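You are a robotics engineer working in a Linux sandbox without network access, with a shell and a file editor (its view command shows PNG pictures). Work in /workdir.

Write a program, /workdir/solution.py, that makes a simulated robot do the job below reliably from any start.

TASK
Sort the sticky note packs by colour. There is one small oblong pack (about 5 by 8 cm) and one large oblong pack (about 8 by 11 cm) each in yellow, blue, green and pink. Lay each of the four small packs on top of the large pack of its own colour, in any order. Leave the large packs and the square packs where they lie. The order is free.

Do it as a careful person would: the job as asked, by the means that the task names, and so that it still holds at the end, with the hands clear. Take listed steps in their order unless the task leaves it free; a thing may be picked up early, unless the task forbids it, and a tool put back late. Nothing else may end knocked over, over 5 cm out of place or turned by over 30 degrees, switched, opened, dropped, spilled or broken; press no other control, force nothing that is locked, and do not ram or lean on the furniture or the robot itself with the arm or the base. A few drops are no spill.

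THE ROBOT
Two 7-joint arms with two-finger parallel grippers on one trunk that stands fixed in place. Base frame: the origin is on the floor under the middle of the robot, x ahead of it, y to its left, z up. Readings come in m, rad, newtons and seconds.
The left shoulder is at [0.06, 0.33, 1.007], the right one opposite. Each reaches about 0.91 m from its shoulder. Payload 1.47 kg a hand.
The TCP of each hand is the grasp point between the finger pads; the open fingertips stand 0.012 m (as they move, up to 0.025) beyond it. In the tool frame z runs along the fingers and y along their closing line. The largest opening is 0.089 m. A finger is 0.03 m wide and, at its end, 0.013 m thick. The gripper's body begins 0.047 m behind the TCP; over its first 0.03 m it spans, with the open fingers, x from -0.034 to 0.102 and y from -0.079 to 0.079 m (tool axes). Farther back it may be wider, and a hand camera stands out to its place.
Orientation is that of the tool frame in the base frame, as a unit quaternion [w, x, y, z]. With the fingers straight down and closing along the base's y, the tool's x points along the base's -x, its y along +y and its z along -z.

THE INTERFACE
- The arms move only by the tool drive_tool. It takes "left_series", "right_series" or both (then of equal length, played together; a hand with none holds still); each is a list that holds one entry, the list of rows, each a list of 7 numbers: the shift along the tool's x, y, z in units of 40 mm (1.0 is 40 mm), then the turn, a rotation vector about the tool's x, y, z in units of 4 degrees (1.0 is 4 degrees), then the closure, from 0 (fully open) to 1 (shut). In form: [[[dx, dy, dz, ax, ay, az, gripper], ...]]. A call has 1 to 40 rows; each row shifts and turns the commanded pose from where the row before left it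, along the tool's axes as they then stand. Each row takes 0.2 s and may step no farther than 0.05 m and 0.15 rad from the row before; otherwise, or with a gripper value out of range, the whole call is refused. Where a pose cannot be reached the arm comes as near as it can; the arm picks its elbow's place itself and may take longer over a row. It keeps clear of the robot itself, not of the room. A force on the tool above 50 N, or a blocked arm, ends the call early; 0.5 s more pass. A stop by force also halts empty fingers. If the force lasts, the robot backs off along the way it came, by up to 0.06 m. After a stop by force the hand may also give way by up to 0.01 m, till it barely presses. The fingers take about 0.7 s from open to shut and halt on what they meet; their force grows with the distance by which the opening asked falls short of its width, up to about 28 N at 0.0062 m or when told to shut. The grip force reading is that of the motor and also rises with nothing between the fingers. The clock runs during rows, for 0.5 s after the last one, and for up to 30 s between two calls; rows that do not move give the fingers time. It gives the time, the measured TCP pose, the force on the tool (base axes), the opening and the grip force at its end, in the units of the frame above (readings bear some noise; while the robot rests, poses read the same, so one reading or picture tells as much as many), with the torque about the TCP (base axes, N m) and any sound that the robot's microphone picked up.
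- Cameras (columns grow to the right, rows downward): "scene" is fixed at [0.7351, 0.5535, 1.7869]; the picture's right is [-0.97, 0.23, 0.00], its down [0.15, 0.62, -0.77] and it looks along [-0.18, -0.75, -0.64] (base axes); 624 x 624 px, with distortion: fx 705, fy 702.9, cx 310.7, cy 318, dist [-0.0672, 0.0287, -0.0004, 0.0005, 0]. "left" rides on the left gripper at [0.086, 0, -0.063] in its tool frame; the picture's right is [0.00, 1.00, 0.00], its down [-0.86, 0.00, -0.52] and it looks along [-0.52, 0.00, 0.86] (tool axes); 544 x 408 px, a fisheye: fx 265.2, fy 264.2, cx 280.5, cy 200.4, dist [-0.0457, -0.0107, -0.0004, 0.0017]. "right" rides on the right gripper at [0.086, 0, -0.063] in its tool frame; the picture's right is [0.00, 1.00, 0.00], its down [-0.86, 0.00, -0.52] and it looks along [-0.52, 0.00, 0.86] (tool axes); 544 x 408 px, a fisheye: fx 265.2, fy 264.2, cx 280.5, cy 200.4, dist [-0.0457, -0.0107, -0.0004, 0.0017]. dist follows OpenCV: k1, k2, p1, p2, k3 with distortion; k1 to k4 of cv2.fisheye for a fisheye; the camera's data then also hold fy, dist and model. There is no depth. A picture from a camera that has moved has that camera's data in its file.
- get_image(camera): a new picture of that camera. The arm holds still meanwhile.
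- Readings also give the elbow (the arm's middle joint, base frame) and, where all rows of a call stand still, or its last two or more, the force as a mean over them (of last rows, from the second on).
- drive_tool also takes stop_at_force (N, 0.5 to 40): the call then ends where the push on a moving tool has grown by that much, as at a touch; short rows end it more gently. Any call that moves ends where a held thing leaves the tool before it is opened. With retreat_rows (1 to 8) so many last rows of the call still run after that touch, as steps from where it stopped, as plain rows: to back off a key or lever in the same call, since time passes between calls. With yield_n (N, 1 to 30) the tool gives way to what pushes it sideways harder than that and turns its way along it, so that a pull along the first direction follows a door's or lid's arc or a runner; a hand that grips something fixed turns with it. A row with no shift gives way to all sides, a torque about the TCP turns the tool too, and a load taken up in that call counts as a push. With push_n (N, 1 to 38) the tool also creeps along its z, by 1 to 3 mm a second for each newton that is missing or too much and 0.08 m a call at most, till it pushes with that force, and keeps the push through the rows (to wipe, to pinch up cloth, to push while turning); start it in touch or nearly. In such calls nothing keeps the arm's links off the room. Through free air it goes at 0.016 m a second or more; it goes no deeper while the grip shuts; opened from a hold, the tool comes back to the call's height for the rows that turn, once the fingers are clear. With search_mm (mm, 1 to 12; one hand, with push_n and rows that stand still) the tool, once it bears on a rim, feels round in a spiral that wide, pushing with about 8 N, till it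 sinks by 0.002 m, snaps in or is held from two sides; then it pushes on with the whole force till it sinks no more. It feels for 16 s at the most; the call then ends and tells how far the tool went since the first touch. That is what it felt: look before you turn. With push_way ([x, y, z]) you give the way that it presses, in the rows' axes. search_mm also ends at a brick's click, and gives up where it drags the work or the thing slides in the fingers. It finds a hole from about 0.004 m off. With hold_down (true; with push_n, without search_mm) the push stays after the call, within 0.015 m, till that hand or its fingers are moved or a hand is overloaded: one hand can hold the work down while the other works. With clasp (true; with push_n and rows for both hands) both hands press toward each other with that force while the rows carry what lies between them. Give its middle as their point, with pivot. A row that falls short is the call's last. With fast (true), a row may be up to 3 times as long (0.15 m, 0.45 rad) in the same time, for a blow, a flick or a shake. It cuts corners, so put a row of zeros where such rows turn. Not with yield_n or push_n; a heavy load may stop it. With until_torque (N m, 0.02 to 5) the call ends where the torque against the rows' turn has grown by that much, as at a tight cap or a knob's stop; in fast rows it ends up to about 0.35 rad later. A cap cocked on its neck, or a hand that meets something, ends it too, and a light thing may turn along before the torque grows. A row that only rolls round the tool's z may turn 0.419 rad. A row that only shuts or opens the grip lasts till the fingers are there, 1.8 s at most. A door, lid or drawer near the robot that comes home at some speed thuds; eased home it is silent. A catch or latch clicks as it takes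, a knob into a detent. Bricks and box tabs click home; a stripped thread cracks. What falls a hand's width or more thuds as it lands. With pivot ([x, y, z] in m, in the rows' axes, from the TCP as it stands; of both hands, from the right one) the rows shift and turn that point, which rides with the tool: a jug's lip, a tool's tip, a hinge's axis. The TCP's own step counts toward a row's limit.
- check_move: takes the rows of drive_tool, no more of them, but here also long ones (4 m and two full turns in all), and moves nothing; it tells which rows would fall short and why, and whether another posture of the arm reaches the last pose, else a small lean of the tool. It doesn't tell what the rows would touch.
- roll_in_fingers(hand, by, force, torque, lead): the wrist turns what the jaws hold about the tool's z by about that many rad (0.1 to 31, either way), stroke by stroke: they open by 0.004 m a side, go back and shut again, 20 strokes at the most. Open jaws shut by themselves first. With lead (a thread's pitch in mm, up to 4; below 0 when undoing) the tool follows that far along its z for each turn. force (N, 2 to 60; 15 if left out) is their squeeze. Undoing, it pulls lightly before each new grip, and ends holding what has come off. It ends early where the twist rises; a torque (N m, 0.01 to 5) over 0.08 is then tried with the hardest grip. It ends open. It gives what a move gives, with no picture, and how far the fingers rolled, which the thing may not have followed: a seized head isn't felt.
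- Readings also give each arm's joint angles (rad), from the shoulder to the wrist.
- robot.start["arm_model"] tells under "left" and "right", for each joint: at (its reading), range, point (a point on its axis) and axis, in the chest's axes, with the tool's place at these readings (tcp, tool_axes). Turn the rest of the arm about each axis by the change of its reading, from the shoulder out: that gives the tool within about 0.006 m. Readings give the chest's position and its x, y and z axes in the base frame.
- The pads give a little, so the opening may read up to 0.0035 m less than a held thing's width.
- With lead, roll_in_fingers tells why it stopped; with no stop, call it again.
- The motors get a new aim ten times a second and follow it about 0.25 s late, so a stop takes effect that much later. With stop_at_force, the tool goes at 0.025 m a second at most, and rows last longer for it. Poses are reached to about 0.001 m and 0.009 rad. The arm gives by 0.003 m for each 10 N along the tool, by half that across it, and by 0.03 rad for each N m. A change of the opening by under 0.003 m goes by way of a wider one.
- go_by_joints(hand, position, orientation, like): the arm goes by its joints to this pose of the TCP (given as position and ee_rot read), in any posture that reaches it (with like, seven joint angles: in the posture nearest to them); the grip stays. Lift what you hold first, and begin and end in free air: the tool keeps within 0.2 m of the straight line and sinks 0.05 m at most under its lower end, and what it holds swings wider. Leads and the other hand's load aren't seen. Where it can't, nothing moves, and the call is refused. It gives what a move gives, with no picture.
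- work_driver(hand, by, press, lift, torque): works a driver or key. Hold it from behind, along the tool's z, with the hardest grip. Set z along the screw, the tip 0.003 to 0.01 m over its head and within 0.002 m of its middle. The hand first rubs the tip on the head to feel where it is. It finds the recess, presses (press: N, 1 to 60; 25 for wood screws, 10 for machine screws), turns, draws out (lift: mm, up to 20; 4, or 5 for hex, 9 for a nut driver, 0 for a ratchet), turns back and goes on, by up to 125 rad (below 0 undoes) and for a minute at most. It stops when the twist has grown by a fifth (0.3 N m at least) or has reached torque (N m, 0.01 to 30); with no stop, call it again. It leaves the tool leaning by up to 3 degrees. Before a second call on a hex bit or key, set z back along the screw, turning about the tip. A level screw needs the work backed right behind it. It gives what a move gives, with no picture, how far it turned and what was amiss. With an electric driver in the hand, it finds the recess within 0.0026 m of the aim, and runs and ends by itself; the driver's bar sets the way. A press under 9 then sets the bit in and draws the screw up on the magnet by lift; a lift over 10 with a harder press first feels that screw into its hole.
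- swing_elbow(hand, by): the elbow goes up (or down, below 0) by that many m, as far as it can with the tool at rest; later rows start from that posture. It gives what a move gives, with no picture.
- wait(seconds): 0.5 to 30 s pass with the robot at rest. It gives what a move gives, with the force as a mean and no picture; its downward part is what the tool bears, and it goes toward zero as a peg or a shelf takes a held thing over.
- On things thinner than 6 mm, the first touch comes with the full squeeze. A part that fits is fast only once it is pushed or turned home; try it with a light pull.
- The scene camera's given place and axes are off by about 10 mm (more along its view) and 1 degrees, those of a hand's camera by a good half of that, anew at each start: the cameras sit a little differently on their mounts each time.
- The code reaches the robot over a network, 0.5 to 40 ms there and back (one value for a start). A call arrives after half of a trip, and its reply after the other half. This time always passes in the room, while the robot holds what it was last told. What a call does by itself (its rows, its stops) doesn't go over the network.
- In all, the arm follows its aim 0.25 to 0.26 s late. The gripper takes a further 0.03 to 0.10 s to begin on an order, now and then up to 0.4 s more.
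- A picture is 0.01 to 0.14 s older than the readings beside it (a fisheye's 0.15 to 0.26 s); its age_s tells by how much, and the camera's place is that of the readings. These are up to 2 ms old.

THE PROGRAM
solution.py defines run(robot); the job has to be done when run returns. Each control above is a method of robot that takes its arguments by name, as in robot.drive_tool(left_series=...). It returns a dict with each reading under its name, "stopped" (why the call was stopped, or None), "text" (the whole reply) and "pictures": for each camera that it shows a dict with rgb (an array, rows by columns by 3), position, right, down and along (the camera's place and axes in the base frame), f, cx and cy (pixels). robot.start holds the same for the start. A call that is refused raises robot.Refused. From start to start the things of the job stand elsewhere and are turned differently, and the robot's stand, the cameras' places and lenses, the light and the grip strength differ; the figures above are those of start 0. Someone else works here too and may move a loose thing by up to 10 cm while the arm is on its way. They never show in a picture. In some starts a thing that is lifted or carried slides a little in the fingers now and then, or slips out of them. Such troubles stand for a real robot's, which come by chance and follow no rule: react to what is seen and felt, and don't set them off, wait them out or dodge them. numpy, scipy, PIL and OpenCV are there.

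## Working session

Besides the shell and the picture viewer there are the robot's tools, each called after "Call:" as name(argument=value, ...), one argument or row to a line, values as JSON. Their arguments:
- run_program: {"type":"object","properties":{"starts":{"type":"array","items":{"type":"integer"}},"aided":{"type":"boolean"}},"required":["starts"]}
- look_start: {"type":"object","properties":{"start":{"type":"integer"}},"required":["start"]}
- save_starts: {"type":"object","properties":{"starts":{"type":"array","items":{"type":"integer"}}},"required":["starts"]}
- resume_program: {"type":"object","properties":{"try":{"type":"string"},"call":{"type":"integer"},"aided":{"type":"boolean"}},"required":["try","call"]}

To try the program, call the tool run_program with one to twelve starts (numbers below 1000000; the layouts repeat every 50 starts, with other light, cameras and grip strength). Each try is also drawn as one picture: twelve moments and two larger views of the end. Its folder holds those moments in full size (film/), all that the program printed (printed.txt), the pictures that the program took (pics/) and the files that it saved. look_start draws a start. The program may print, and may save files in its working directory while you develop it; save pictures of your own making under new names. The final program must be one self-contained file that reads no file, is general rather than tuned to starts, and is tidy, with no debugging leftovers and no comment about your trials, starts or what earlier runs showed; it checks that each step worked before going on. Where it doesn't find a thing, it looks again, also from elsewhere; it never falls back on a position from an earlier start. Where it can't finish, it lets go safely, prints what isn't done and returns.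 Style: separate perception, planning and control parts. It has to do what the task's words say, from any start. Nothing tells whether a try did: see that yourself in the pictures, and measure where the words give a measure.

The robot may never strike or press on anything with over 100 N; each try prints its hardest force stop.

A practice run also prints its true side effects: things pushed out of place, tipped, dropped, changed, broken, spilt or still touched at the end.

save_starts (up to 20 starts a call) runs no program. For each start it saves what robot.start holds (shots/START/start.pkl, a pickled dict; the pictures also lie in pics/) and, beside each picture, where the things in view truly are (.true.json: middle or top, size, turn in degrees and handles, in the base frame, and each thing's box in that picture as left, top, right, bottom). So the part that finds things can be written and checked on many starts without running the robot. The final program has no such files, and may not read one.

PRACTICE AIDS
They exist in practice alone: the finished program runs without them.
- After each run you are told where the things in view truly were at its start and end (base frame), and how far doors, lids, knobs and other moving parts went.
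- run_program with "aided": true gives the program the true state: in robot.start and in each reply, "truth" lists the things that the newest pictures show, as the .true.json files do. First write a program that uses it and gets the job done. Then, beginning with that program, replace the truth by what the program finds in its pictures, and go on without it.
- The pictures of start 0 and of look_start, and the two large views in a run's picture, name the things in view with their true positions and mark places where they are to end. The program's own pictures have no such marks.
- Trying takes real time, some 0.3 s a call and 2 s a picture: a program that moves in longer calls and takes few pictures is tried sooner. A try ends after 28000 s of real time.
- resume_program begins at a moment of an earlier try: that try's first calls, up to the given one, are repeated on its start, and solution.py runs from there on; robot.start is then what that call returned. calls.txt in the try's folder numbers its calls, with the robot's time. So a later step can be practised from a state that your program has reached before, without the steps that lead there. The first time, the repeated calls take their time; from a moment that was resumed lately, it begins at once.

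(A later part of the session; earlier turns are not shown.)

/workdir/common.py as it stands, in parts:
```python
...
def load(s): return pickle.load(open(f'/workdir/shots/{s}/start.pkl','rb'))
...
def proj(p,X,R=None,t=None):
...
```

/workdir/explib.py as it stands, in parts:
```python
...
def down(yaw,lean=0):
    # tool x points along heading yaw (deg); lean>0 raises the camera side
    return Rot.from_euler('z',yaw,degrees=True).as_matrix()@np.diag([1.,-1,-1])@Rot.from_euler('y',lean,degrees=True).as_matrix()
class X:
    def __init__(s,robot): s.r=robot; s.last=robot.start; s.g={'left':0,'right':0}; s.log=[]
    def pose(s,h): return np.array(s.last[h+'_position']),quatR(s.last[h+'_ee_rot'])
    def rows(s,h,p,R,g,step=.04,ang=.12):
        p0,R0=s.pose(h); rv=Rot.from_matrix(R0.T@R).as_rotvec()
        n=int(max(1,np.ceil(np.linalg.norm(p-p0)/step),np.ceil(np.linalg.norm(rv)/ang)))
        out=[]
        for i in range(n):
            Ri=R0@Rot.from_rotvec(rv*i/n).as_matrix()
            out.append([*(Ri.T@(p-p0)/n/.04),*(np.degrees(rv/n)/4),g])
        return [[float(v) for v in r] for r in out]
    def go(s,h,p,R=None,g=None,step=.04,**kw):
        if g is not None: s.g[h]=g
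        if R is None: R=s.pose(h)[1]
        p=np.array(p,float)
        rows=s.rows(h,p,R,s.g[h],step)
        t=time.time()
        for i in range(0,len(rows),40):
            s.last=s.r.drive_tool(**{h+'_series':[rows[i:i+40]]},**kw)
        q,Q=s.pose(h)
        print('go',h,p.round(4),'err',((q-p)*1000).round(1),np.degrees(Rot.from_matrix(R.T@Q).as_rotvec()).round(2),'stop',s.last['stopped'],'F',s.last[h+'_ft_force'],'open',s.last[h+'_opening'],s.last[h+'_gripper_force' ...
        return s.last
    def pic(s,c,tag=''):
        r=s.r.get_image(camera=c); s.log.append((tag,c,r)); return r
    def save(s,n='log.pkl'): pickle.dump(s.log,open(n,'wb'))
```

View /workdir/view/z.png

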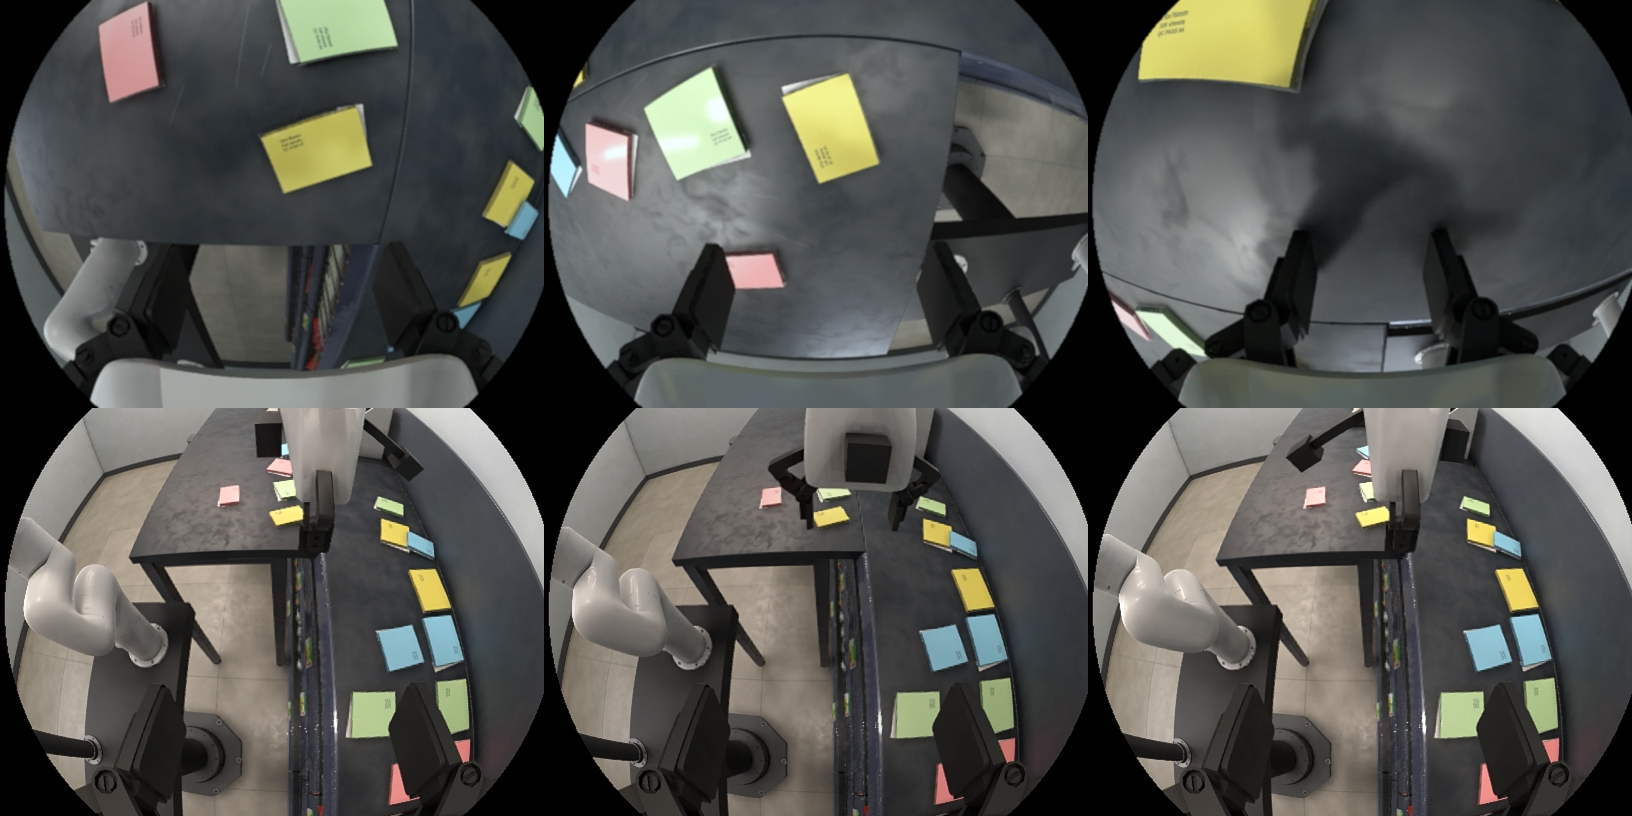

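```bash
cd /workdir; python3 - <<'E'
s=open('explib.py').read()
s=s.replace("s.log=[]\n","s.log=[]; s.cmd={h:s.pose(h) for h in s.g}\n",1)
s=s.replace("p0,R0=s.pose(h); rv","p0,R0=s.cmd[h]; rv").replace("if R is None: R=s.pose(h)[1]","if R is None: R=s.cmd[h][1]")
s=s.replace("q,Q=s.pose(h)\n","q,Q=s.pose(h); s.cmd[h]=(q,Q) if s.last['stopped'] else (p,R)\n")
s=s.replace("'stop',s.last['stopped']","'stop',(s.last['stopped'] or '')[:60]").replace(",list(s.last.get('pictures',{})),round(time.time()-t,1)","")
open('explib.py','w').write(s)
E
cat explib.py > solution.py; cat >> solution.py <<'E'
def run(robot):
    x=X(robot)
    x.go('left',[0.45,0.35,1.15],down(180))
    x.go('right',[0.45,0.10,1.25],down(90,60));x.go('right',[0.45,0.10,1.22],down(90,110)); x.pic('right','s180'); x.log.append(('pose','',x.last))
    x.go('left',[0.45,0.35,1.15],down(90)); x.pic('right','s90'); x.log.append(('pose','',x.last))
    x.go('left',[0.45,0.35,1.15],down(90),g=0.35); x.pic('right','s90g'); x.log.append(('pose','',x.last))
    x.go('left',[0.45,0.35,1.15],down(0),g=0); x.pic('right','s0'); x.log.append(('pose','',x.last))
    x.go('right',[0.35,-0.1,1.25],down(90,40))
    for i in range(4): x.go('left',[0.45,0.35,1.15])
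    for i in range(3):
        r=robot.wait(seconds=0.5); print(r['left_position'])
    for i in range(4): x.go('left',[0.45,0.35,1.15-0.003*i])
    c=np.array([0.434,0.595,0])
    x.go('left',c+[0,0,1.05],down(20),g=0.15); x.pic('left','pre')
    x.go('left',c+[0,0,0.98],down(20)); x.pic('left','pre')
    x.go('left',c+[0,0,0.9445],down(20),step=.01); x.pic('left','pre')
    x.go('left',c+[0,0,0.9445],g=0.6); x.pic('left','grip')
    x.go('left',c+[0,0,1.0]); x.pic('left','lift')
    x.go('left',[0.6,0.45,1.0],down(0,0)); x.pic('left','lift')
    x.go('left',[0.70,0.393,1.0],down(0,0)); x.pic('left','lift')
    x.go('left',[0.70,0.393,0.97],down(0,0)); x.pic('left','lift')
    x.go('left',[0.72,0.393,0.97],down(0,0),step=.005,stop_at_force=5)
    x.go('left',[0.72,0.393,0.94],down(0,0),step=.002,stop_at_force=3); x.pic('left','touch')
    x.go('left',x.cmd['left'][0],g=0.15); x.pic('left','open')
    x.go('left',[0.68,0.393,1.02]); x.pic('left','after');x.pic('scene','after')
    x.go('left',[0.62,0.393,1.08]); x.pic('left','after')
    x.save()
E
```

```text
(no output)
```

Call:
run_program(
  starts=[1],
  aided=true,
)

```text
start 1: the program ran to its end; ended at 45 s after 48 calls; force stops 1, the hardest at 50 N; side effects: none; picture: runs/004_start1/film.png
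truly, at the start (base frame, m): small sticky note pack middle [0.434, 0.595, 0.925], turned 20.0 degrees; large sticky note pack middle [0.737, 0.393, 0.925], turned -84.0 degrees; small sticky note pack middle [0.749, 0.516, 0.933], turned -18.0 degrees; large sticky note pack middle [0.738, 0.272, 0.925], turned -86.0 degrees; small sticky note pack middle [0.707, 0.662, 0.925], turned -19.0 degrees; large sticky note pack middle [0.736, 0.138, 0.925], turned -93.0 degrees; small sticky note pack middle [0.275, 0.687, 0.925], turned -83.0 degrees; large sticky note pack middle [0.732, 0.019, 0.925], turned -94.0 degrees; square sticky note pack middle [0.565, 0.149, 0.925], turned -94.0 degrees; square sticky note pack middle [0.635, 0.019, 0.925], turned -93.0 degrees; face mask pouch middle [0.586, -0.188, 1.003], turned -94.0 degrees; face mask pouch middle [0.637, -0.171, 0.998], turned -92.0 degrees; square sticky note pack middle [0.633, 0.267, 0.925], turned -81.0 degrees; face mask pouch middle [0.676, -0.178, 0.996], turned -93.0 degrees; square sticky note pack middle [0.438, 0.709, 0.925], turned -73.0 degrees; face mask pouch middle [0.592, -0.296, 1.001], turned -98.0 degrees
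truly, at the end (base frame, m): small sticky note pack middle [0.656, 0.429, 0.931], turned 3.0 degrees; large sticky note pack middle [0.737, 0.393, 0.925], turned -84.0 degrees; small sticky note pack middle [0.749, 0.516, 0.933], turned -18.0 degrees; large sticky note pack middle [0.738, 0.272, 0.925], turned -86.0 degrees; small sticky note pack middle [0.707, 0.662, 0.925], turned -19.0 degrees; large sticky note pack middle [0.736, 0.138, 0.925], turned -93.0 degrees; small sticky note pack middle [0.275, 0.687, 0.925], turned -83.0 degrees; large sticky note pack middle [0.732, 0.019, 0.925], turned -94.0 degrees; square sticky note pack middle [0.633, 0.267, 0.925], turned -81.0 degrees; square sticky note pack middle [0.691, 0.55, 0.925], turned -105.0 degrees; square sticky note pack middle [0.565, 0.149, 0.925], turned -94.0 degrees; face mask pouch middle [0.586, -0.188, 1.003], turned -94.0 degrees; rice wine bottle middle [0.545, 0.365, 0.731], turned -87.0 degrees; face mask pouch middle [0.637, -0.171, 0.998], turned -92.0 degrees; rice wine bottle middle [0.545, 0.301, 0.731], turned -91.0 degrees; face mask pouch middle [0.592, -0.296, 1.001], turned -98.0 degrees
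0.1] [ 0.11  0.   -0.11] stop  F [0.2, 0.7, -0.2] open 0.0886 0.1 t 21.9
go left [0.45 0.35 1.15] err [-0.3  0.3 -0.1] [ 0.11  0.   -0.11] stop  F [0.4, 0.2, 0.4] open 0.0886 0.0 t 22.6
[0.4497, 0.3503, 1.15]
[0.4497, 0.3503, 1.1499]
[0.4497, 0.3503, 1.1499]
go left [0.45 0.35 1.15] err [-0.3  0.3 -0.1] [ 0.11  0.   -0.11] stop  F [0.3, 0.6, 0.6] open 0.0886 0.1 t 26.4
go left [0.45  0.35  1.147] err [0.  0.5 0. ] [ 0.11  0.   -0.11] stop  F [0.2, -0.5, 0.0] open 0.0886 0.1 t 27.1
go left [0.45  0.35  1.144] err [-0.2  0.4 -1. ] [ 0.11  0.   -0.11] stop  F [-1.2, 0.5, -1.3] open 0.0886 0.0 t 27.8
go left [0.45  0.35  1.141] err [-0.1  0.5 -0.1] [ 0.11  0.   -0.11] stop  F [0.5, 0.2, -0.5] open 0.0886 0.1 t 28.5
go left [0.434 0.595 1.05 ] err [-0.6  1.1  2.4] [-0.25  0.07  0.08] stop  F [-0.3, -0.1, 0.4] open 0.0761 0.0 t 30.4
go left [0.434 0.595 0.98 ] err [-1.3  0.5 -0.3] [-0.13  0.09  0.08] stop  F [0.3, -0.1, 0.3] open 0.0761 0.1 t 31.4
go left [0.434  0.595  0.9445] err [ 1.5 -0.4  1.7] [-0.13  0.09  0.08] stop  F [0.4, 1.0, -0.5] open 0.0761 0.0 t 32.8
go left [0.434  0.595  0.9445] err [ 1.2 -0.9  1.6] [-0.15  0.21  0.08] stop  F [1.2, -0.4, 0.5] open 0.0542 27.9 t 33.9
go left [0.434 0.595 1.   ] err [0.8 0.7 0.5] [-0.13  0.09  0.08] stop  F [0.0, 0.0, -0.5] open 0.0542 28.5 t 34.8
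go left [0.6  0.45 1.  ] err [-0.7 -3.9 -1.2] [-0.23  0.23  0.11] stop  F [0.3, -0.3, -0.5] open 0.0542 27.9 t 37.3
go left [0.7   0.393 1.   ] err [-16.6   6.2   1.1] [-0.34  0.23  0.11] stop stopped in row 3 (left hand): the held thing left the tool;  F [0.3, 0.0, -0.1] open 0.0361 0.0 t 38.6
go left [0.7   0.393 0.97 ] err [-7.1  4.2 16.3] [-0.23  0.69  0.  ] stop stopped in row 1 (left hand): the force on the tool passed i F [0.0, 0.1, -0.4] open 0.0361 0.0 t 39.5
go left [0.72  0.393 0.97 ] err [-27.3   4.3  15.8] [-0.11  0.46  0.  ] stop stopped in row 2 (left hand): the force on the tool changed  F [-4.1, 0.2, 0.4] open 0.0361 0.0 t 40.5
go left [0.72  0.393 0.94 ] err [-26.6   4.3  46. ] [0.   1.03 0.  ] stop stopped in row 2 (left hand): the force on the tool changed  F [-1.0, 0.7, 0.7] open 0.0361 0.1 t 41.5
go left [0.6934 0.3973 0.986 ] err [-0.4 -0.3  0.4] [-0.34 -0.34 -0.  ] stop  F [-4.1, 0.2, 0.7] open 0.0763 0.0 t 42.6
go left [0.68  0.393 1.02 ] err [-0.6 -1.3 -2.4] [-0.23 -1.03 -0.  ] stop  F [-0.4, -0.4, -2.3] open 0.0763 0.2 t 43.3
go left [0.62  0.393 1.08 ] err [ 0.5 -2.1 -1.7] [-0.23 -0.92 -0.  ] stop  F [-0.6, -0.2, -0.4] open 0.0763 0.0 t 45.2
```

```bash
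cd /workdir; grep -n "held" runs/004_start1/calls.txt | cut -c1-400; head -12 runs/004_start1/printed.txt | cut -c1-150; python3 - <<'E'
from common import *
L=pickle.load(open('runs/004_start1/log.pkl','rb'))
print([(i,t,c) for i,(t,c,r) in enumerate(L)])
P=lambda i:L[i][2]['pictures'][L[i][1]]
g=lambda i:P(i)['rgb'][:,:,::-1]
ims=[]
for i in [0,4,6]:
    p0=np.array(L[i+1][2]['left_position'])
    a,b=np.meshgrid(np.arange(-.13,.13,.0005),np.arange(.33,-.04,-.0005))
    X=np.c_[a.ravel(),0*a.ravel(),b.ravel()]+p0
    u=proj(P(i),X).astype(np.float32).reshape(*a.shape,2)
    im=cv2.remap(cv2.convertScaleAbs(g(i),alpha=1.3),u[...,0],u[...,1],cv2.INTER_CUBIC)
    for k in range(-6,7): cv2.line(im,(260+40*k,0),(260+40*k,740),(0,255,0) if k else (0,0,255),1) if k%1==0 and abs(k) in(0,2,4,6) else 0
    for k in range(0,17,2): cv2.line(im,(0,660-40*k),(520,660-40*k),(0,255,0) if k else (0,0,255),1); cv2.putText(im,str(k*20),(0,655-40*k),0,.5,(0,0,255))
    ims.append(im)
top=np.hstack(ims)
bot=np.hstack([g(12),g(13),g(14)])[:,:top.shape[1]]
cv2.imwrite('view/z.png',np.vstack([top,bot]))
E
```

```text
go left [0.45 0.35 1.15] err [ 3.2 -0.4  0. ] [ 0.  0. -0.] stop  F [0.0, -0.7, -0.3] open 0.0886 0.1 t 2.3
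go right [0.45 0.1  1.25] err [0.2 0.4 0.7] [-0.03 -0.02 -0.11] stop  F [-0.1, -0.5, 0.4] open 0.0888 0.1 t 6.3
go right [0.45 0.1  1.22] err [ 0.6 -0.8  2.3] [ 0.   -0.08  0.  ] stop  F [-0.9, -0.2, 0.3] open 0.0888 0.1 t 8.4
go left [0.45 0.35 1.15] err [-0.4  1.3  0.6] [ 0.16 -0.    0.32] stop  F [0.3, -0.3, 0.1] open 0.0886 0.1 t 11.7
go left [0.45 0.35 1.15] err [-0.5  0.3  0.6] [ 0.16 -0.    0.32] stop  F [-0.1, 0.4, 0.1] open 0.0578 0.0 t 13.6
go left [0.45 0.35 1.15] err [-0.3  0.4 -0.1] [0.11 0.   0.11] stop  F [-0.5, 0.3, -0.7] open 0.0886 0.0 t 16.9
go right [ 0.35 -0.1   1.25] err [ 0.1  1.  -0.1] [ 0.   0.2 -0. ] stop  F [-0.2, -0.1, -0.1] open 0.0888 0.0 t 19.8
go left [0.45 0.35 1.15] err [-0.3  0.3 -0.1] [ 0.11  0.   -0.11] stop  F [0.0, 0.3, -0.1] open 0.0886 0.2 t 20.5
go left [0.45 0.35 1.15] err [-0.3  0.3 -0.1] [ 0.11  0.   -0.11] stop  F [-0.1, -0.1, 0.5] open 0.0886 0.0 t 21.2
go left [0.45 0.35 1.15] err [-0.3  0.3 -0.1] [ 0.11  0.   -0.11] stop  F [0.2, 0.7, -0.2] open 0.0886 0.1 t 21.9
go left [0.45 0.35 1.15] err [-0.3  0.3 -0.1] [ 0.11  0.   -0.11] stop  F [0.4, 0.2, 0.4] open 0.0886 0.0 t 22.6
[0.4497, 0.3503, 1.15]
[(0, 's180', 'right'), (1, 'pose', ''), (2, 's90', 'right'), (3, 'pose', ''), (4, 's90g', 'right'), (5, 'pose', ''), (6, 's0', 'right'), (7, 'pose', ''), (8, 'pre', 'left'), (9, 'pre', 'left'), (10, 'pre', 'left'), (11, 'grip', 'left'), (12, 'lift', 'left'), (13, 'lift', 'left'), (14, 'lift', 'left'), (15, 'lift', 'left'), (16, 'touch', 'left'), (17, 'open', 'left'), (18, 'after', 'left'), (19, 'after', 'scene'), (20, 'after', 'left')]
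```

View /workdir/view/z.png

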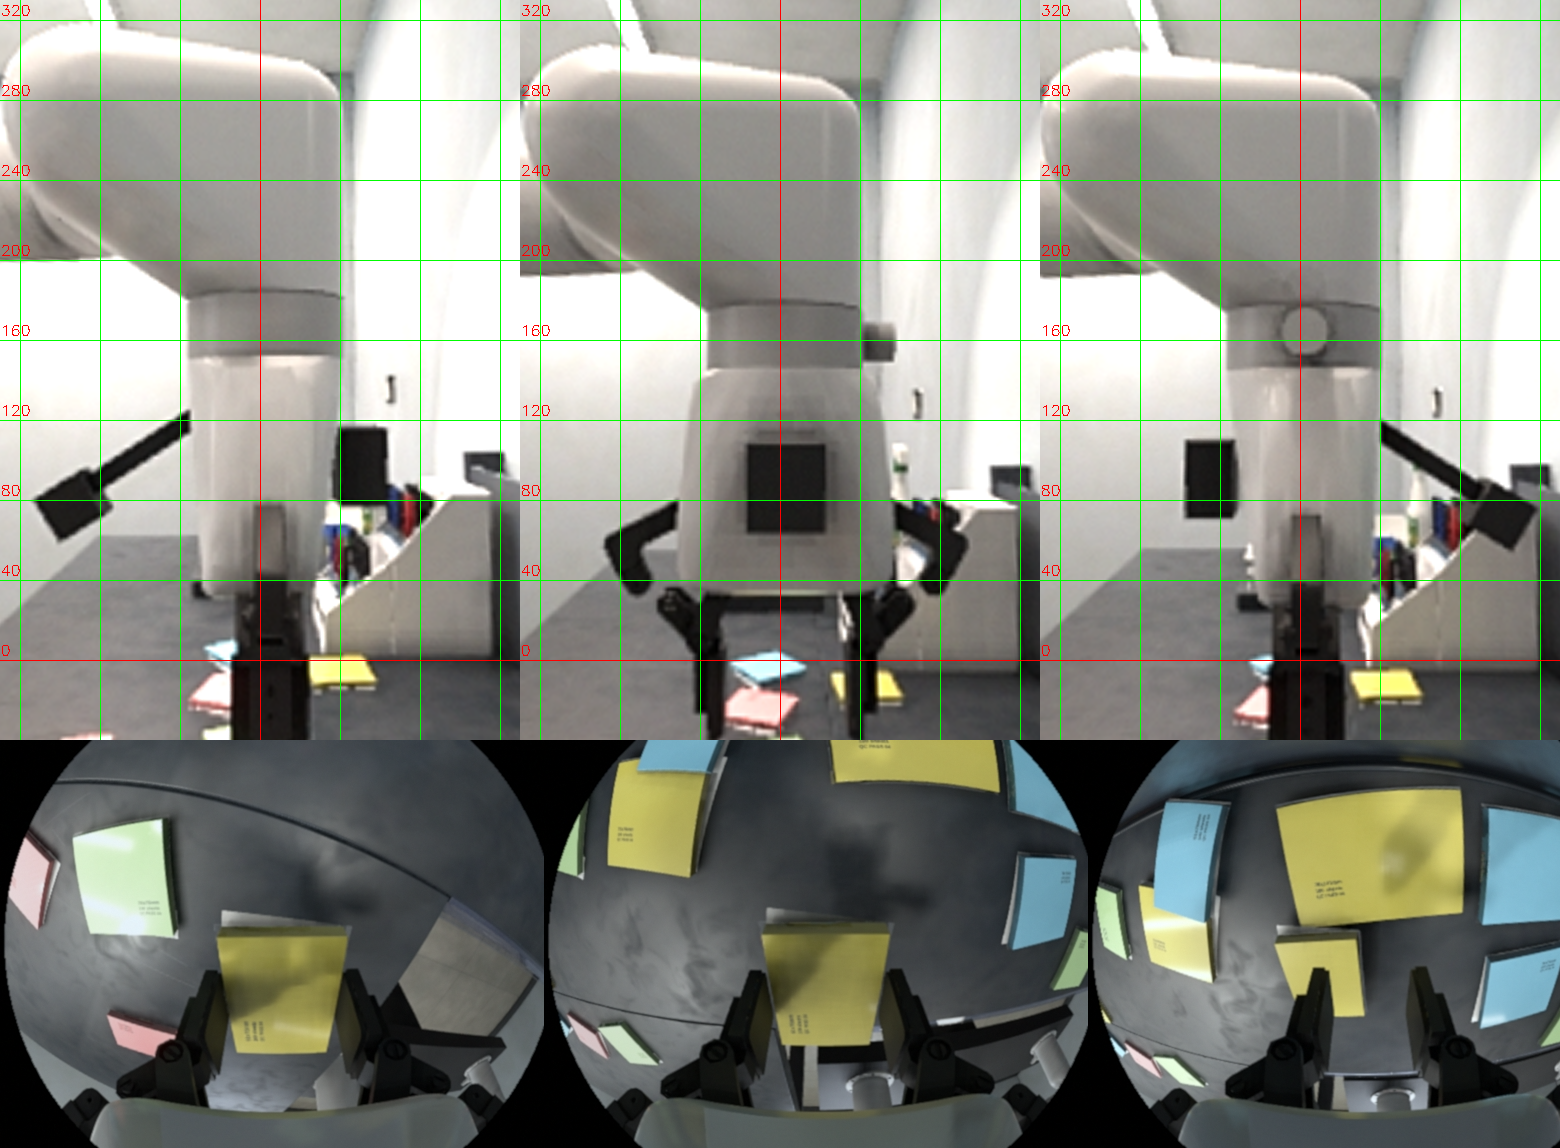

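```bash
cd /workdir; cat explib.py > solution.py; cat >> solution.py <<'E'
def tip(w):
    s=0.645-(0.0886-w)/2/0.055
    return 0.0126+0.055*(np.sqrt(1-s*s)-0.764)
def tcp(c,yaw,lean,w,z):
    R=down(yaw,lean); k=R@np.array([-0.015*np.sign(lean),0,tip(w)])
    return np.array([c[0],c[1],z])-k
def tr(r,c):
    t=min((t for t in r['truth'] if 'small' in t['name']),key=lambda t:np.hypot(t['centre'][0]-c[0],t['centre'][1]-c[1])); print('   truth',t['centre'],t['yaw'],t['tilt']); return t
def run(robot):
    x=X(robot)
    x.go('left',[0.3,0.42,1.22],down(180))
    x.go('right',[0.5,-0.4,1.15],down(-90,0));x.go('right',[0.55,-0.35,1.15],down(0,40))
    for lean in [30,40,50,55]:
        lo,hi=0.7,1.0
        for k in range(7):
            m=(lo+hi)/2
            rows=x.rows('right',np.array([0.06+m,-0.33,0.96]),down(0,lean),0,step=1,ang=2)
            r=robot.check_move(right_series=[rows])
            if 'short' in r['text'] and 'would fall' in r['text']: hi=m
            else: lo=m; ok=r
        a=np.radians(lean)
        print(lean,'reach',lo,'W',np.hypot(lo-.247*np.sin(a)-.076*np.cos(a),0.96+.247*np.cos(a)-.076*np.sin(a)-1.007))
    print(ok)
    # drag green
    c=np.array([0.893,-0.363]); 
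    x.go('right',tcp(c-[.08,0],0,45,.03,1.0),down(0,45),g=0.72); tr(x.pic('right','predrag'),c)
    x.go('right',tcp(c,0,45,.025,.945),step=.02)
    x.go('right',tcp(c,0,45,.025,.92),step=.002,stop_at_force=3); x.pic('right','press')
    p,R=x.cmd['right']
    x.go('right',p+[-.07,0.03,0],down(-25,45),step=.005,push_n=5,push_way=[float(v) for v in R.T@[0,0,-1]]); print(x.last['text'][-300:]); x.cmd['right']=x.pose('right')
    x.go('right',x.cmd['right'][0]+[0,0,.06]); t=tr(x.pic('right','dragged'),c)
    # corner grasp yellow, place on large yellow
    c=np.array([0.527,-0.115])
    x.go('right',tcp(c,20,40,.054,1.03),down(20,40),g=.15);x.go('right',tcp(c,100,40,.054,1.0),down(100,40),g=.15); tr(x.pic('right','pre'),c)
    x.go('right',tcp(c,100,40,.054,.935),step=.02)
    x.go('right',tcp(c,100,40,.054,.91),step=.002,stop_at_force=3)
    print('   tip z',x.pose('right')[0][2]-tcp(c,100,40,.076,0)[2])
    x.go('right',tcp(c,100,40,.054,.9215),step=.002)
    x.go('right',x.cmd['right'][0],g=.6);x.pic('right','grip')
    x.go('right',tcp(c,100,40,.054,.96),step=.01);tr(x.pic('right','lift'),c)
    x.go('right',tcp([0.66,-0.25],20,40,.054,.96),down(20,40),step=.02)
    d=np.array([0.693,-0.561]);n=np.array([np.cos(np.radians(-39)),np.sin(np.radians(-39))])
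    x.go('right',tcp(d-.11*n,-39,40,.054,.96),down(-39,40),step=.02);tr(x.pic('right','lane'),d)
    x.go('right',tcp(d-.02*n,-39,40,.054,.96),step=.02)
    x.go('right',tcp(d,-39,40,.054,.95),step=.005,stop_at_force=5);tr(x.pic('right','over'),d)
    x.go('right',tcp(d,-39,40,.054,.92),step=.002,stop_at_force=3);tr(x.pic('right','down'),d)
    x.go('right',x.cmd['right'][0],g=.15)
    x.go('right',tcp(d-.02*n,-39,40,.054,.98));tr(x.pic('right','after'),d)
    x.go('right',tcp(d-.12*n,-39,40,.054,1.0));tr(x.pic('right','after'),d)
    x.go('right',tcp(d-.2*n,-39,40,.054,1.1));tr(x.pic('right','after'),d); x.pic('scene','after')
    x.save()
E
```

```text
(no output)
```

Call:
run_program(
  starts=[26],
  aided=true,
)

```text
start 26: the program ran to its end; ended at 53 s after 65 calls; force stops 0; side effects: none; picture: runs/005_start26/film.png
truly, at the start (base frame, m): small sticky note pack middle [0.527, -0.115, 0.925], turned 100.0 degrees; large sticky note pack middle [0.693, -0.561, 0.925], turned -129.0 degrees; small sticky note pack middle [0.789, -0.483, 0.933], turned -63.0 degrees; large sticky note pack middle [0.609, -0.648, 0.925], turned -130.0 degrees; small sticky note pack middle [0.893, -0.363, 0.925], turned 58.0 degrees; large sticky note pack middle [0.512, -0.741, 0.925], turned -138.0 degrees; small sticky note pack middle [0.655, 0.039, 0.925], turned -156.0 degrees; large sticky note pack middle [0.425, -0.822, 0.925], turned -139.0 degrees; square sticky note pack middle [0.399, -0.612, 0.925], turned -139.0 degrees; square sticky note pack middle [0.531, -0.577, 0.925], turned -126.0 degrees; bottle cap middle [0.448, -0.535, 0.826], turned -134.0 degrees; bottle cap middle [0.403, -0.58, 0.826], turned -139.0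 degrees; square sticky note pack middle [0.356, -0.754, 0.925], turned -138.0 degrees; bottle cap middle [0.493, -0.49, 0.826], turned -136.0 degrees; bottle cap middle [0.358, -0.625, 0.826], turned -130.0 degrees; bottle cap middle [0.537, -0.445, 0.826], turned -132.0 degrees
truly, at the end (base frame, m): small sticky note pack middle [0.539, -0.127, 0.925], turned 93.0 degrees; large sticky note pack middle [0.693, -0.561, 0.925], turned -129.0 degrees; small sticky note pack middle [0.789, -0.483, 0.933], turned -63.0 degrees; large sticky note pack middle [0.609, -0.648, 0.925], turned -130.0 degrees; small sticky note pack middle [0.827, -0.339, 0.925], turned 35.0 degrees; large sticky note pack middle [0.512, -0.741, 0.925], turned -138.0 degrees; small sticky note pack middle [0.655, 0.039, 0.925], turned -156.0 degrees; large sticky note pack middle [0.425, -0.822, 0.925], turned -139.0 degrees; square sticky note pack middle [0.531, -0.577, 0.925], turned -126.0 degrees; bottle cap middle [0.537, -0.445, 0.826], turned -132.0 degrees; square sticky note pack middle [0.399, -0.612, 0.925], turned -139.0 degrees; bottle cap middle [0.493, -0.49, 0.826], turned -136.0 degrees; square sticky note pack middle [0.772, -0.418, 0.925], turned -150.0 degrees; bottle cap middle [0.448, -0.535, 0.826], turned -134.0 degrees; bottle cap middle [0.403, -0.58, 0.826], turned -139.0 degrees; bottle cap middle [0.358, -0.625, 0.826], turned -130.0 degrees
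7, -0.339, 0.925] 35.0 0
go right [ 0.5242 -0.116   1.0569] err [-0.2  1.2 -1.5] [ 0.01 -0.19  0.28] stop  F [0.1, 0.8, 0.0] open 0.076 0.1 t 26.1
go right [ 0.5275 -0.1179  1.0269] err [ 0.8  0.8 -1.9] [0.37 0.41 0.28] stop  F [0.5, -1.1, -0.5] open 0.076 0.0 t 29.1
   truth [0.527, -0.115, 0.925] 100.0 0
go right [ 0.5275 -0.1179  0.9619] err [ 1.   1.7 -2.6] [0.37 0.41 0.28] stop  F [0.8, -0.1, -0.2] open 0.076 0.0 t 30.5
go right [ 0.5275 -0.1179  0.9369] err [1.4 1.2 5.9] [0.22 0.4  0.22] stop stopped in row 11 (right hand): the force on the tool change F [-1.2, 0.0, 1.9] open 0.076 0.0 t 33.2
   tip z 0.9199789765310952
go right [ 0.5275 -0.1179  0.9484] err [-1.3 -0.2  0.1] [ 0.05 -0.09  0.11] stop  F [-0.3, 0.3, -0.1] open 0.076 0.1 t 34.4
go right [ 0.5275 -0.1179  0.9484] err [-1.4 -0.2  0.1] [ 0.05 -0.09  0.11] stop  F [0.0, -0.8, -0.2] open 0.0539 27.6 t 35.5
go right [ 0.5275 -0.1179  0.9869] err [-1.3  1.4 -0.3] [ 0.11 -0.1  -0.04] stop  F [0.3, 0.0, -0.4] open 0.0539 27.6 t 36.9
   truth [0.525, -0.113, 0.963] 101.0 0
go right [ 0.6572 -0.251   0.9869] err [-71.1  72.   -0.5] [ 28.07  -0.11 -32.91] stop stopped in row 7 (right hand): the held thing left the tool; F [0.3, -0.5, 0.5] open 0.036 0.0 t 38.8
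go right [ 0.6052 -0.4899  0.9869] err [ 0.7 -1.1  0.4] [0.15 0.15 0.13] stop  F [-0.5, -0.1, 0.1] open 0.036 0.2 t 42.5
   truth [0.789, -0.483, 0.933] -63.0 6
go right [ 0.6752 -0.5465  0.9869] err [-1.3  0.6  0.2] [ 0.17  0.02 -0.03] stop  F [-0.3, -0.2, 0.9] open 0.036 0.1 t 44.1
go right [ 0.6907 -0.5591  0.9769] err [-1.  -0.6 -0.3] [ 0.24  0.13 -0.11] stop  F [0.6, 0.0, -0.1] open 0.036 0.1 t 45.6
   truth [0.789, -0.483, 0.933] -63.0 6
go right [ 0.6907 -0.5591  0.9469] err [-0.3 -0.4 11.7] [ 0.07  0.06 -0.06] stop stopped in row 12 (right hand): the force on the tool change F [0.9, -0.1, 0.1] open 0.036 0.0 t 48.6
   truth [0.789, -0.483, 0.933] -63.0 6
go right [ 0.6904 -0.5595  0.9586] err [0. 0. 0.] [0. 0. 0.] stop  F [0.0, 0.2, -0.1] open 0.076 0.0 t 49.8
go right [ 0.6752 -0.5465  1.0069] err [-0.3  1.5 -1.3] [0. 0. 0.] stop  F [-0.6, 0.7, -0.4] open 0.076 0.0 t 50.7
   truth [0.789, -0.483, 0.933] -63.0 6
go right [ 0.5974 -0.4836  1.0269] err [ 0.6  0.4 -0.6] [ 0.17  0.08 -0.05] stop  F [-0.7, -0.2, -0.4] open 0.076 0.0 t 51.9
   truth [0.789, -0.483, 0.933] -63.0 6
go right [ 0.5353 -0.4333  1.1269] err [-1.2  1.2  0.9] [ 0.17  0.08 -0.05] stop  F [-0.2, 0.3, 1.6] open 0.076 0.0 t 53.4
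   truth [0.789, -0.483, 0.933] -63.0 6
```

```bash
cd /workdir; head -16 runs/005_start26/printed.txt | cut -c1-330; grep -n "held\|left the" -r runs/005_start26/calls.txt | cut -c1-300; sed -n 50,53p runs/005_start26/calls.txt | cut -c1-300; python3 - <<'E'
from common import *
L=pickle.load(open('runs/005_start26/log.pkl','rb'))
print([(i,t,c) for i,(t,c,r) in enumerate(L)])
g=lambda i:L[i][2]['pictures'][L[i][1]]['rgb'][:,:,::-1]
cv2.imwrite('view/z.png',np.vstack([np.hstack([g(0),g(1),g(3)]),np.hstack([g(4),g(5),g(6)])]))
E
```

```text
go left [0.3  0.42 1.22] err [-1.   1.3 -1. ] [ 0.23 -0.11 -0.  ] stop  F [0.1, -0.1, 0.6] open 0.0886 0.1 t 3.0
go right [ 0.5  -0.4   1.15] err [-0.4 -0.6  1. ] [0.08 0.08 0.  ] stop  F [-0.5, 0.1, 0.6] open 0.0891 0.2 t 6.3
go right [ 0.55 -0.35  1.15] err [ 0.  -0.5  0.8] [-0.11 -0.23 -0.04] stop  F [0.6, 0.3, -0.1] open 0.0891 0.2 t 9.8
30 reach 0.8265625000000001 W 0.6501522778651289
40 reach 0.86171875 W 0.6514554054081294
50 reach 0.8875 W 0.6516391219523179
55 reach 0.896875 W 0.6517593493937245
{'stopped': None, 'text': 'every row is in reach', 'every row is in reach': '', 'truth': [{'name': 'small sticky note pack', 'centre': [0.527, -0.115, 0.925], 'size': [0.084, 0.054, 0.01], 'yaw': 100.0, 'tilt': 0, 'foot_top_z': [0.92, 0.93]}, {'name': 'large sticky note pack', 'centre': [0.693, -0.561, 0.925], 'size': [0.104, 0.
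go right [ 0.8058 -0.363   1.0284] err [-1.5 -0.3  2.2] [-0.04 -0.08  0.11] stop  F [-0.4, 0.6, 0.0] open 0.0248 0.1 t 13.4
   truth [0.893, -0.363, 0.925] 58.0 0
go right [ 0.8856 -0.363   0.9736] err [-1.3  1.5  1.7] [-0.04 -0.18  0.11] stop  F [-0.2, -0.1, -0.6] open 0.0248 0.0 t 15.1
go right [ 0.8856 -0.363   0.9486] err [-0.5 -0.3  9.8] [-0.15  0.18  0.06] stop stopped in row 12 (right hand): the force on the tool change F [-0.3, -0.1, 0.3] open 0.0248 0.1 t 17.9
go right [ 0.8151 -0.3333  0.9584] err [-0.1 -0.8  0.3] [ 0.03  0.44 -0.2 ] stop  F [1.4, -0.1, 4.8] open 0.0248 0.0 t 21.7
_force: 0.0
right_joint angles: [0.353, 0.648, -0.414, 1.529, -0.412, 0.33, 0.883]
right_elbow: [0.2685, -0.2742, 1.2098]
50 38.8 s drive_tool
51 42.5 s drive_tool
52 42.6 s get_image
53 44.1 s drive_tool
[(0, 'predrag', 'right'), (1, 'press', 'right'), (2, 'dragged', 'right'), (3, 'pre', 'right'), (4, 'grip', 'right'), (5, 'lift', 'right'), (6, 'lane', 'right'), (7, 'over', 'right'), (8, 'down', 'right'), (9, 'after', 'right'), (10, 'after', 'right'), (11, 'after', 'right'), (12, 'after', 'scene')]
```

View /workdir/view/z.png

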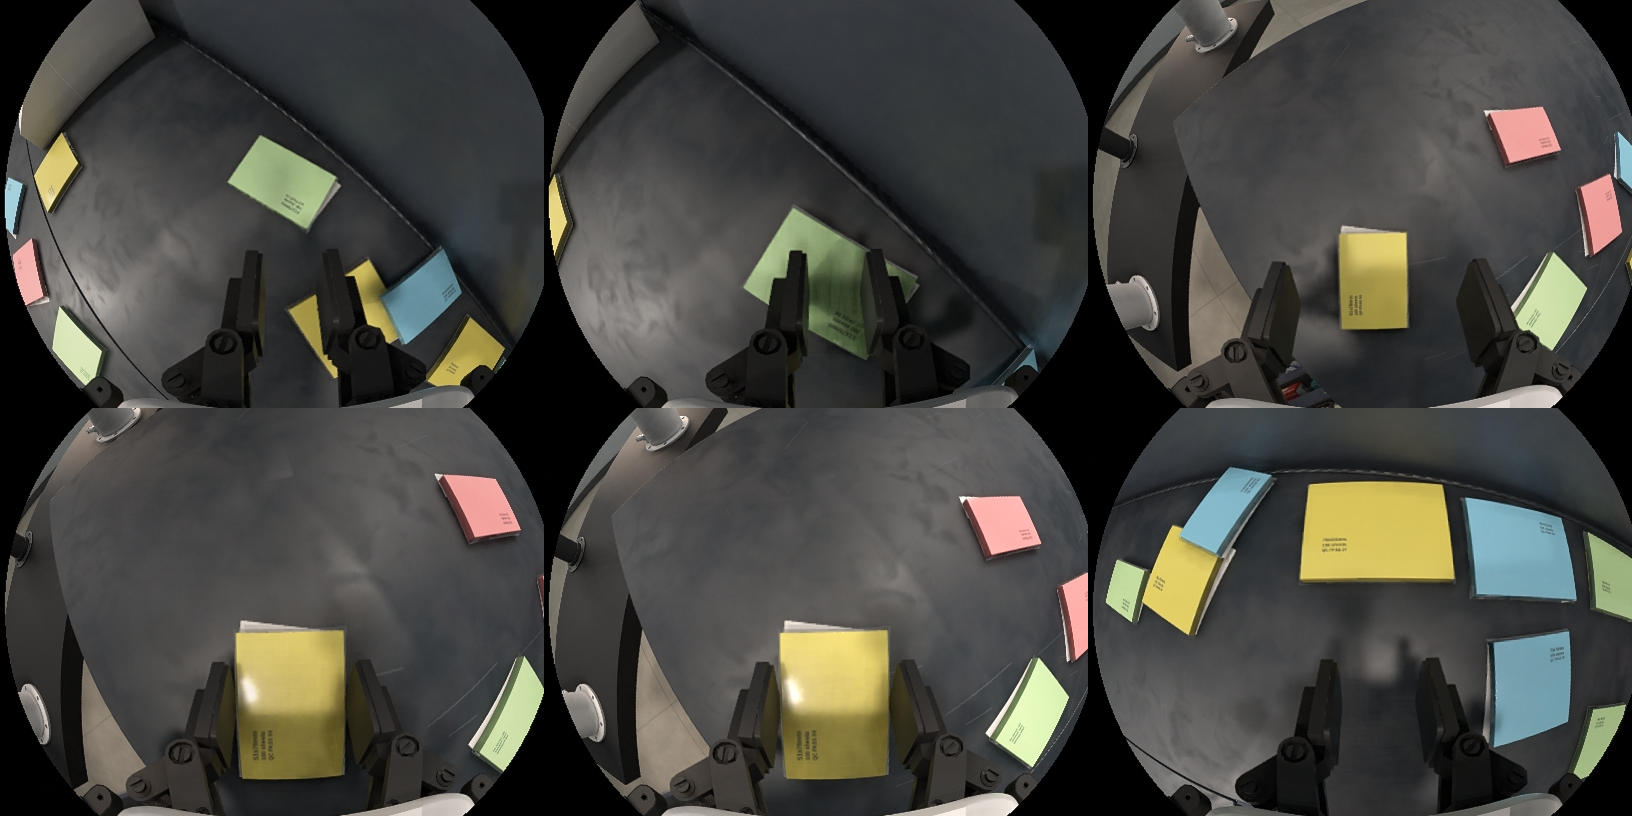

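```bash
cd /workdir; cat >> explib.py <<'E'
def tip(w):
    s=0.645-(0.0886-w)/2/0.055
    return 0.0126+0.055*(np.sqrt(1-s*s)-0.764)
def tcp(c,yaw,lean,w,z):
    R=down(yaw,lean); k=R@np.array([-0.015*np.sign(lean),0,tip(w)])
    return np.array([c[0],c[1],z])-k
def tr(r,c):
    t=min((t for t in r['truth'] if 'small' in t['name']),key=lambda t:np.hypot(t['centre'][0]-c[0],t['centre'][1]-c[1])); return t
E
sed -i 's/        print(.go.,h/        if not getattr(s,"quiet",0): print("go",h/' explib.py
cat explib.py > solution.py; cat >> solution.py <<'E'
def run(robot):
    x=X(robot); x.quiet=1
    T=[t for t in robot.start['truth'] if 'small' in t['name']]
    c=np.array(sorted(T,key=lambda t:t['centre'][0])[1]['centre'][:2]); home=c.copy()
    x.go('left',[0.4,0.5,1.15],down(100))
    for lean,g in [(40,1.0),(0,1.0),(40,.6),(0,.6),(45,1.0)]:
        x.go('left',tcp(c,45,lean,.054,1.03),down(45,lean),g=.15)
        t=tr(x.pic('left','pre'),c); c=np.array(t['centre'][:2]); yaw=(t['yaw']+45)%180-45
        x.go('left',tcp(c,yaw,lean,.054,1.0),down(yaw,lean))
        x.go('left',tcp(c,yaw,lean,.054,.935),step=.02)
        x.go('left',tcp(c,yaw,lean,.054,.9215),step=.004)
        x.go('left',x.cmd['left'][0],g=g); t0=x.last['time_s']; w=x.last['left_opening']
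        lost=False
        for k,(p,y) in enumerate([(c,yaw),([0.6,0.55],20),(home,60),([0.6,0.55],20),(home,40)]):
            r=x.go('left',tcp(p,y,lean,.054,.96),down(y,lean),step=.02)
            if r['stopped']: print('   LOST leg',k,r['time_s']-t0,r['stopped']); lost=True; break
            if k in(0,2,4):
                t=tr(x.pic('left','held'),p); P,R=x.pose('left'); print('   in hand',(R.T@(t['centre']-P)*1000).round(0),t['tilt'],r['left_opening'])
        print(lean,g,w,'lost' if lost else 'kept')
        if not lost:
            x.go('left',tcp(home,40,lean,.054,.91),step=.002,stop_at_force=3); x.go('left',x.cmd['left'][0],g=.15)
        c=x.pose('left')[0][:2]
        x.go('left',x.cmd['left'][0]+[0,0,.06])
    x.save()
E
```

```text
(no output)
```

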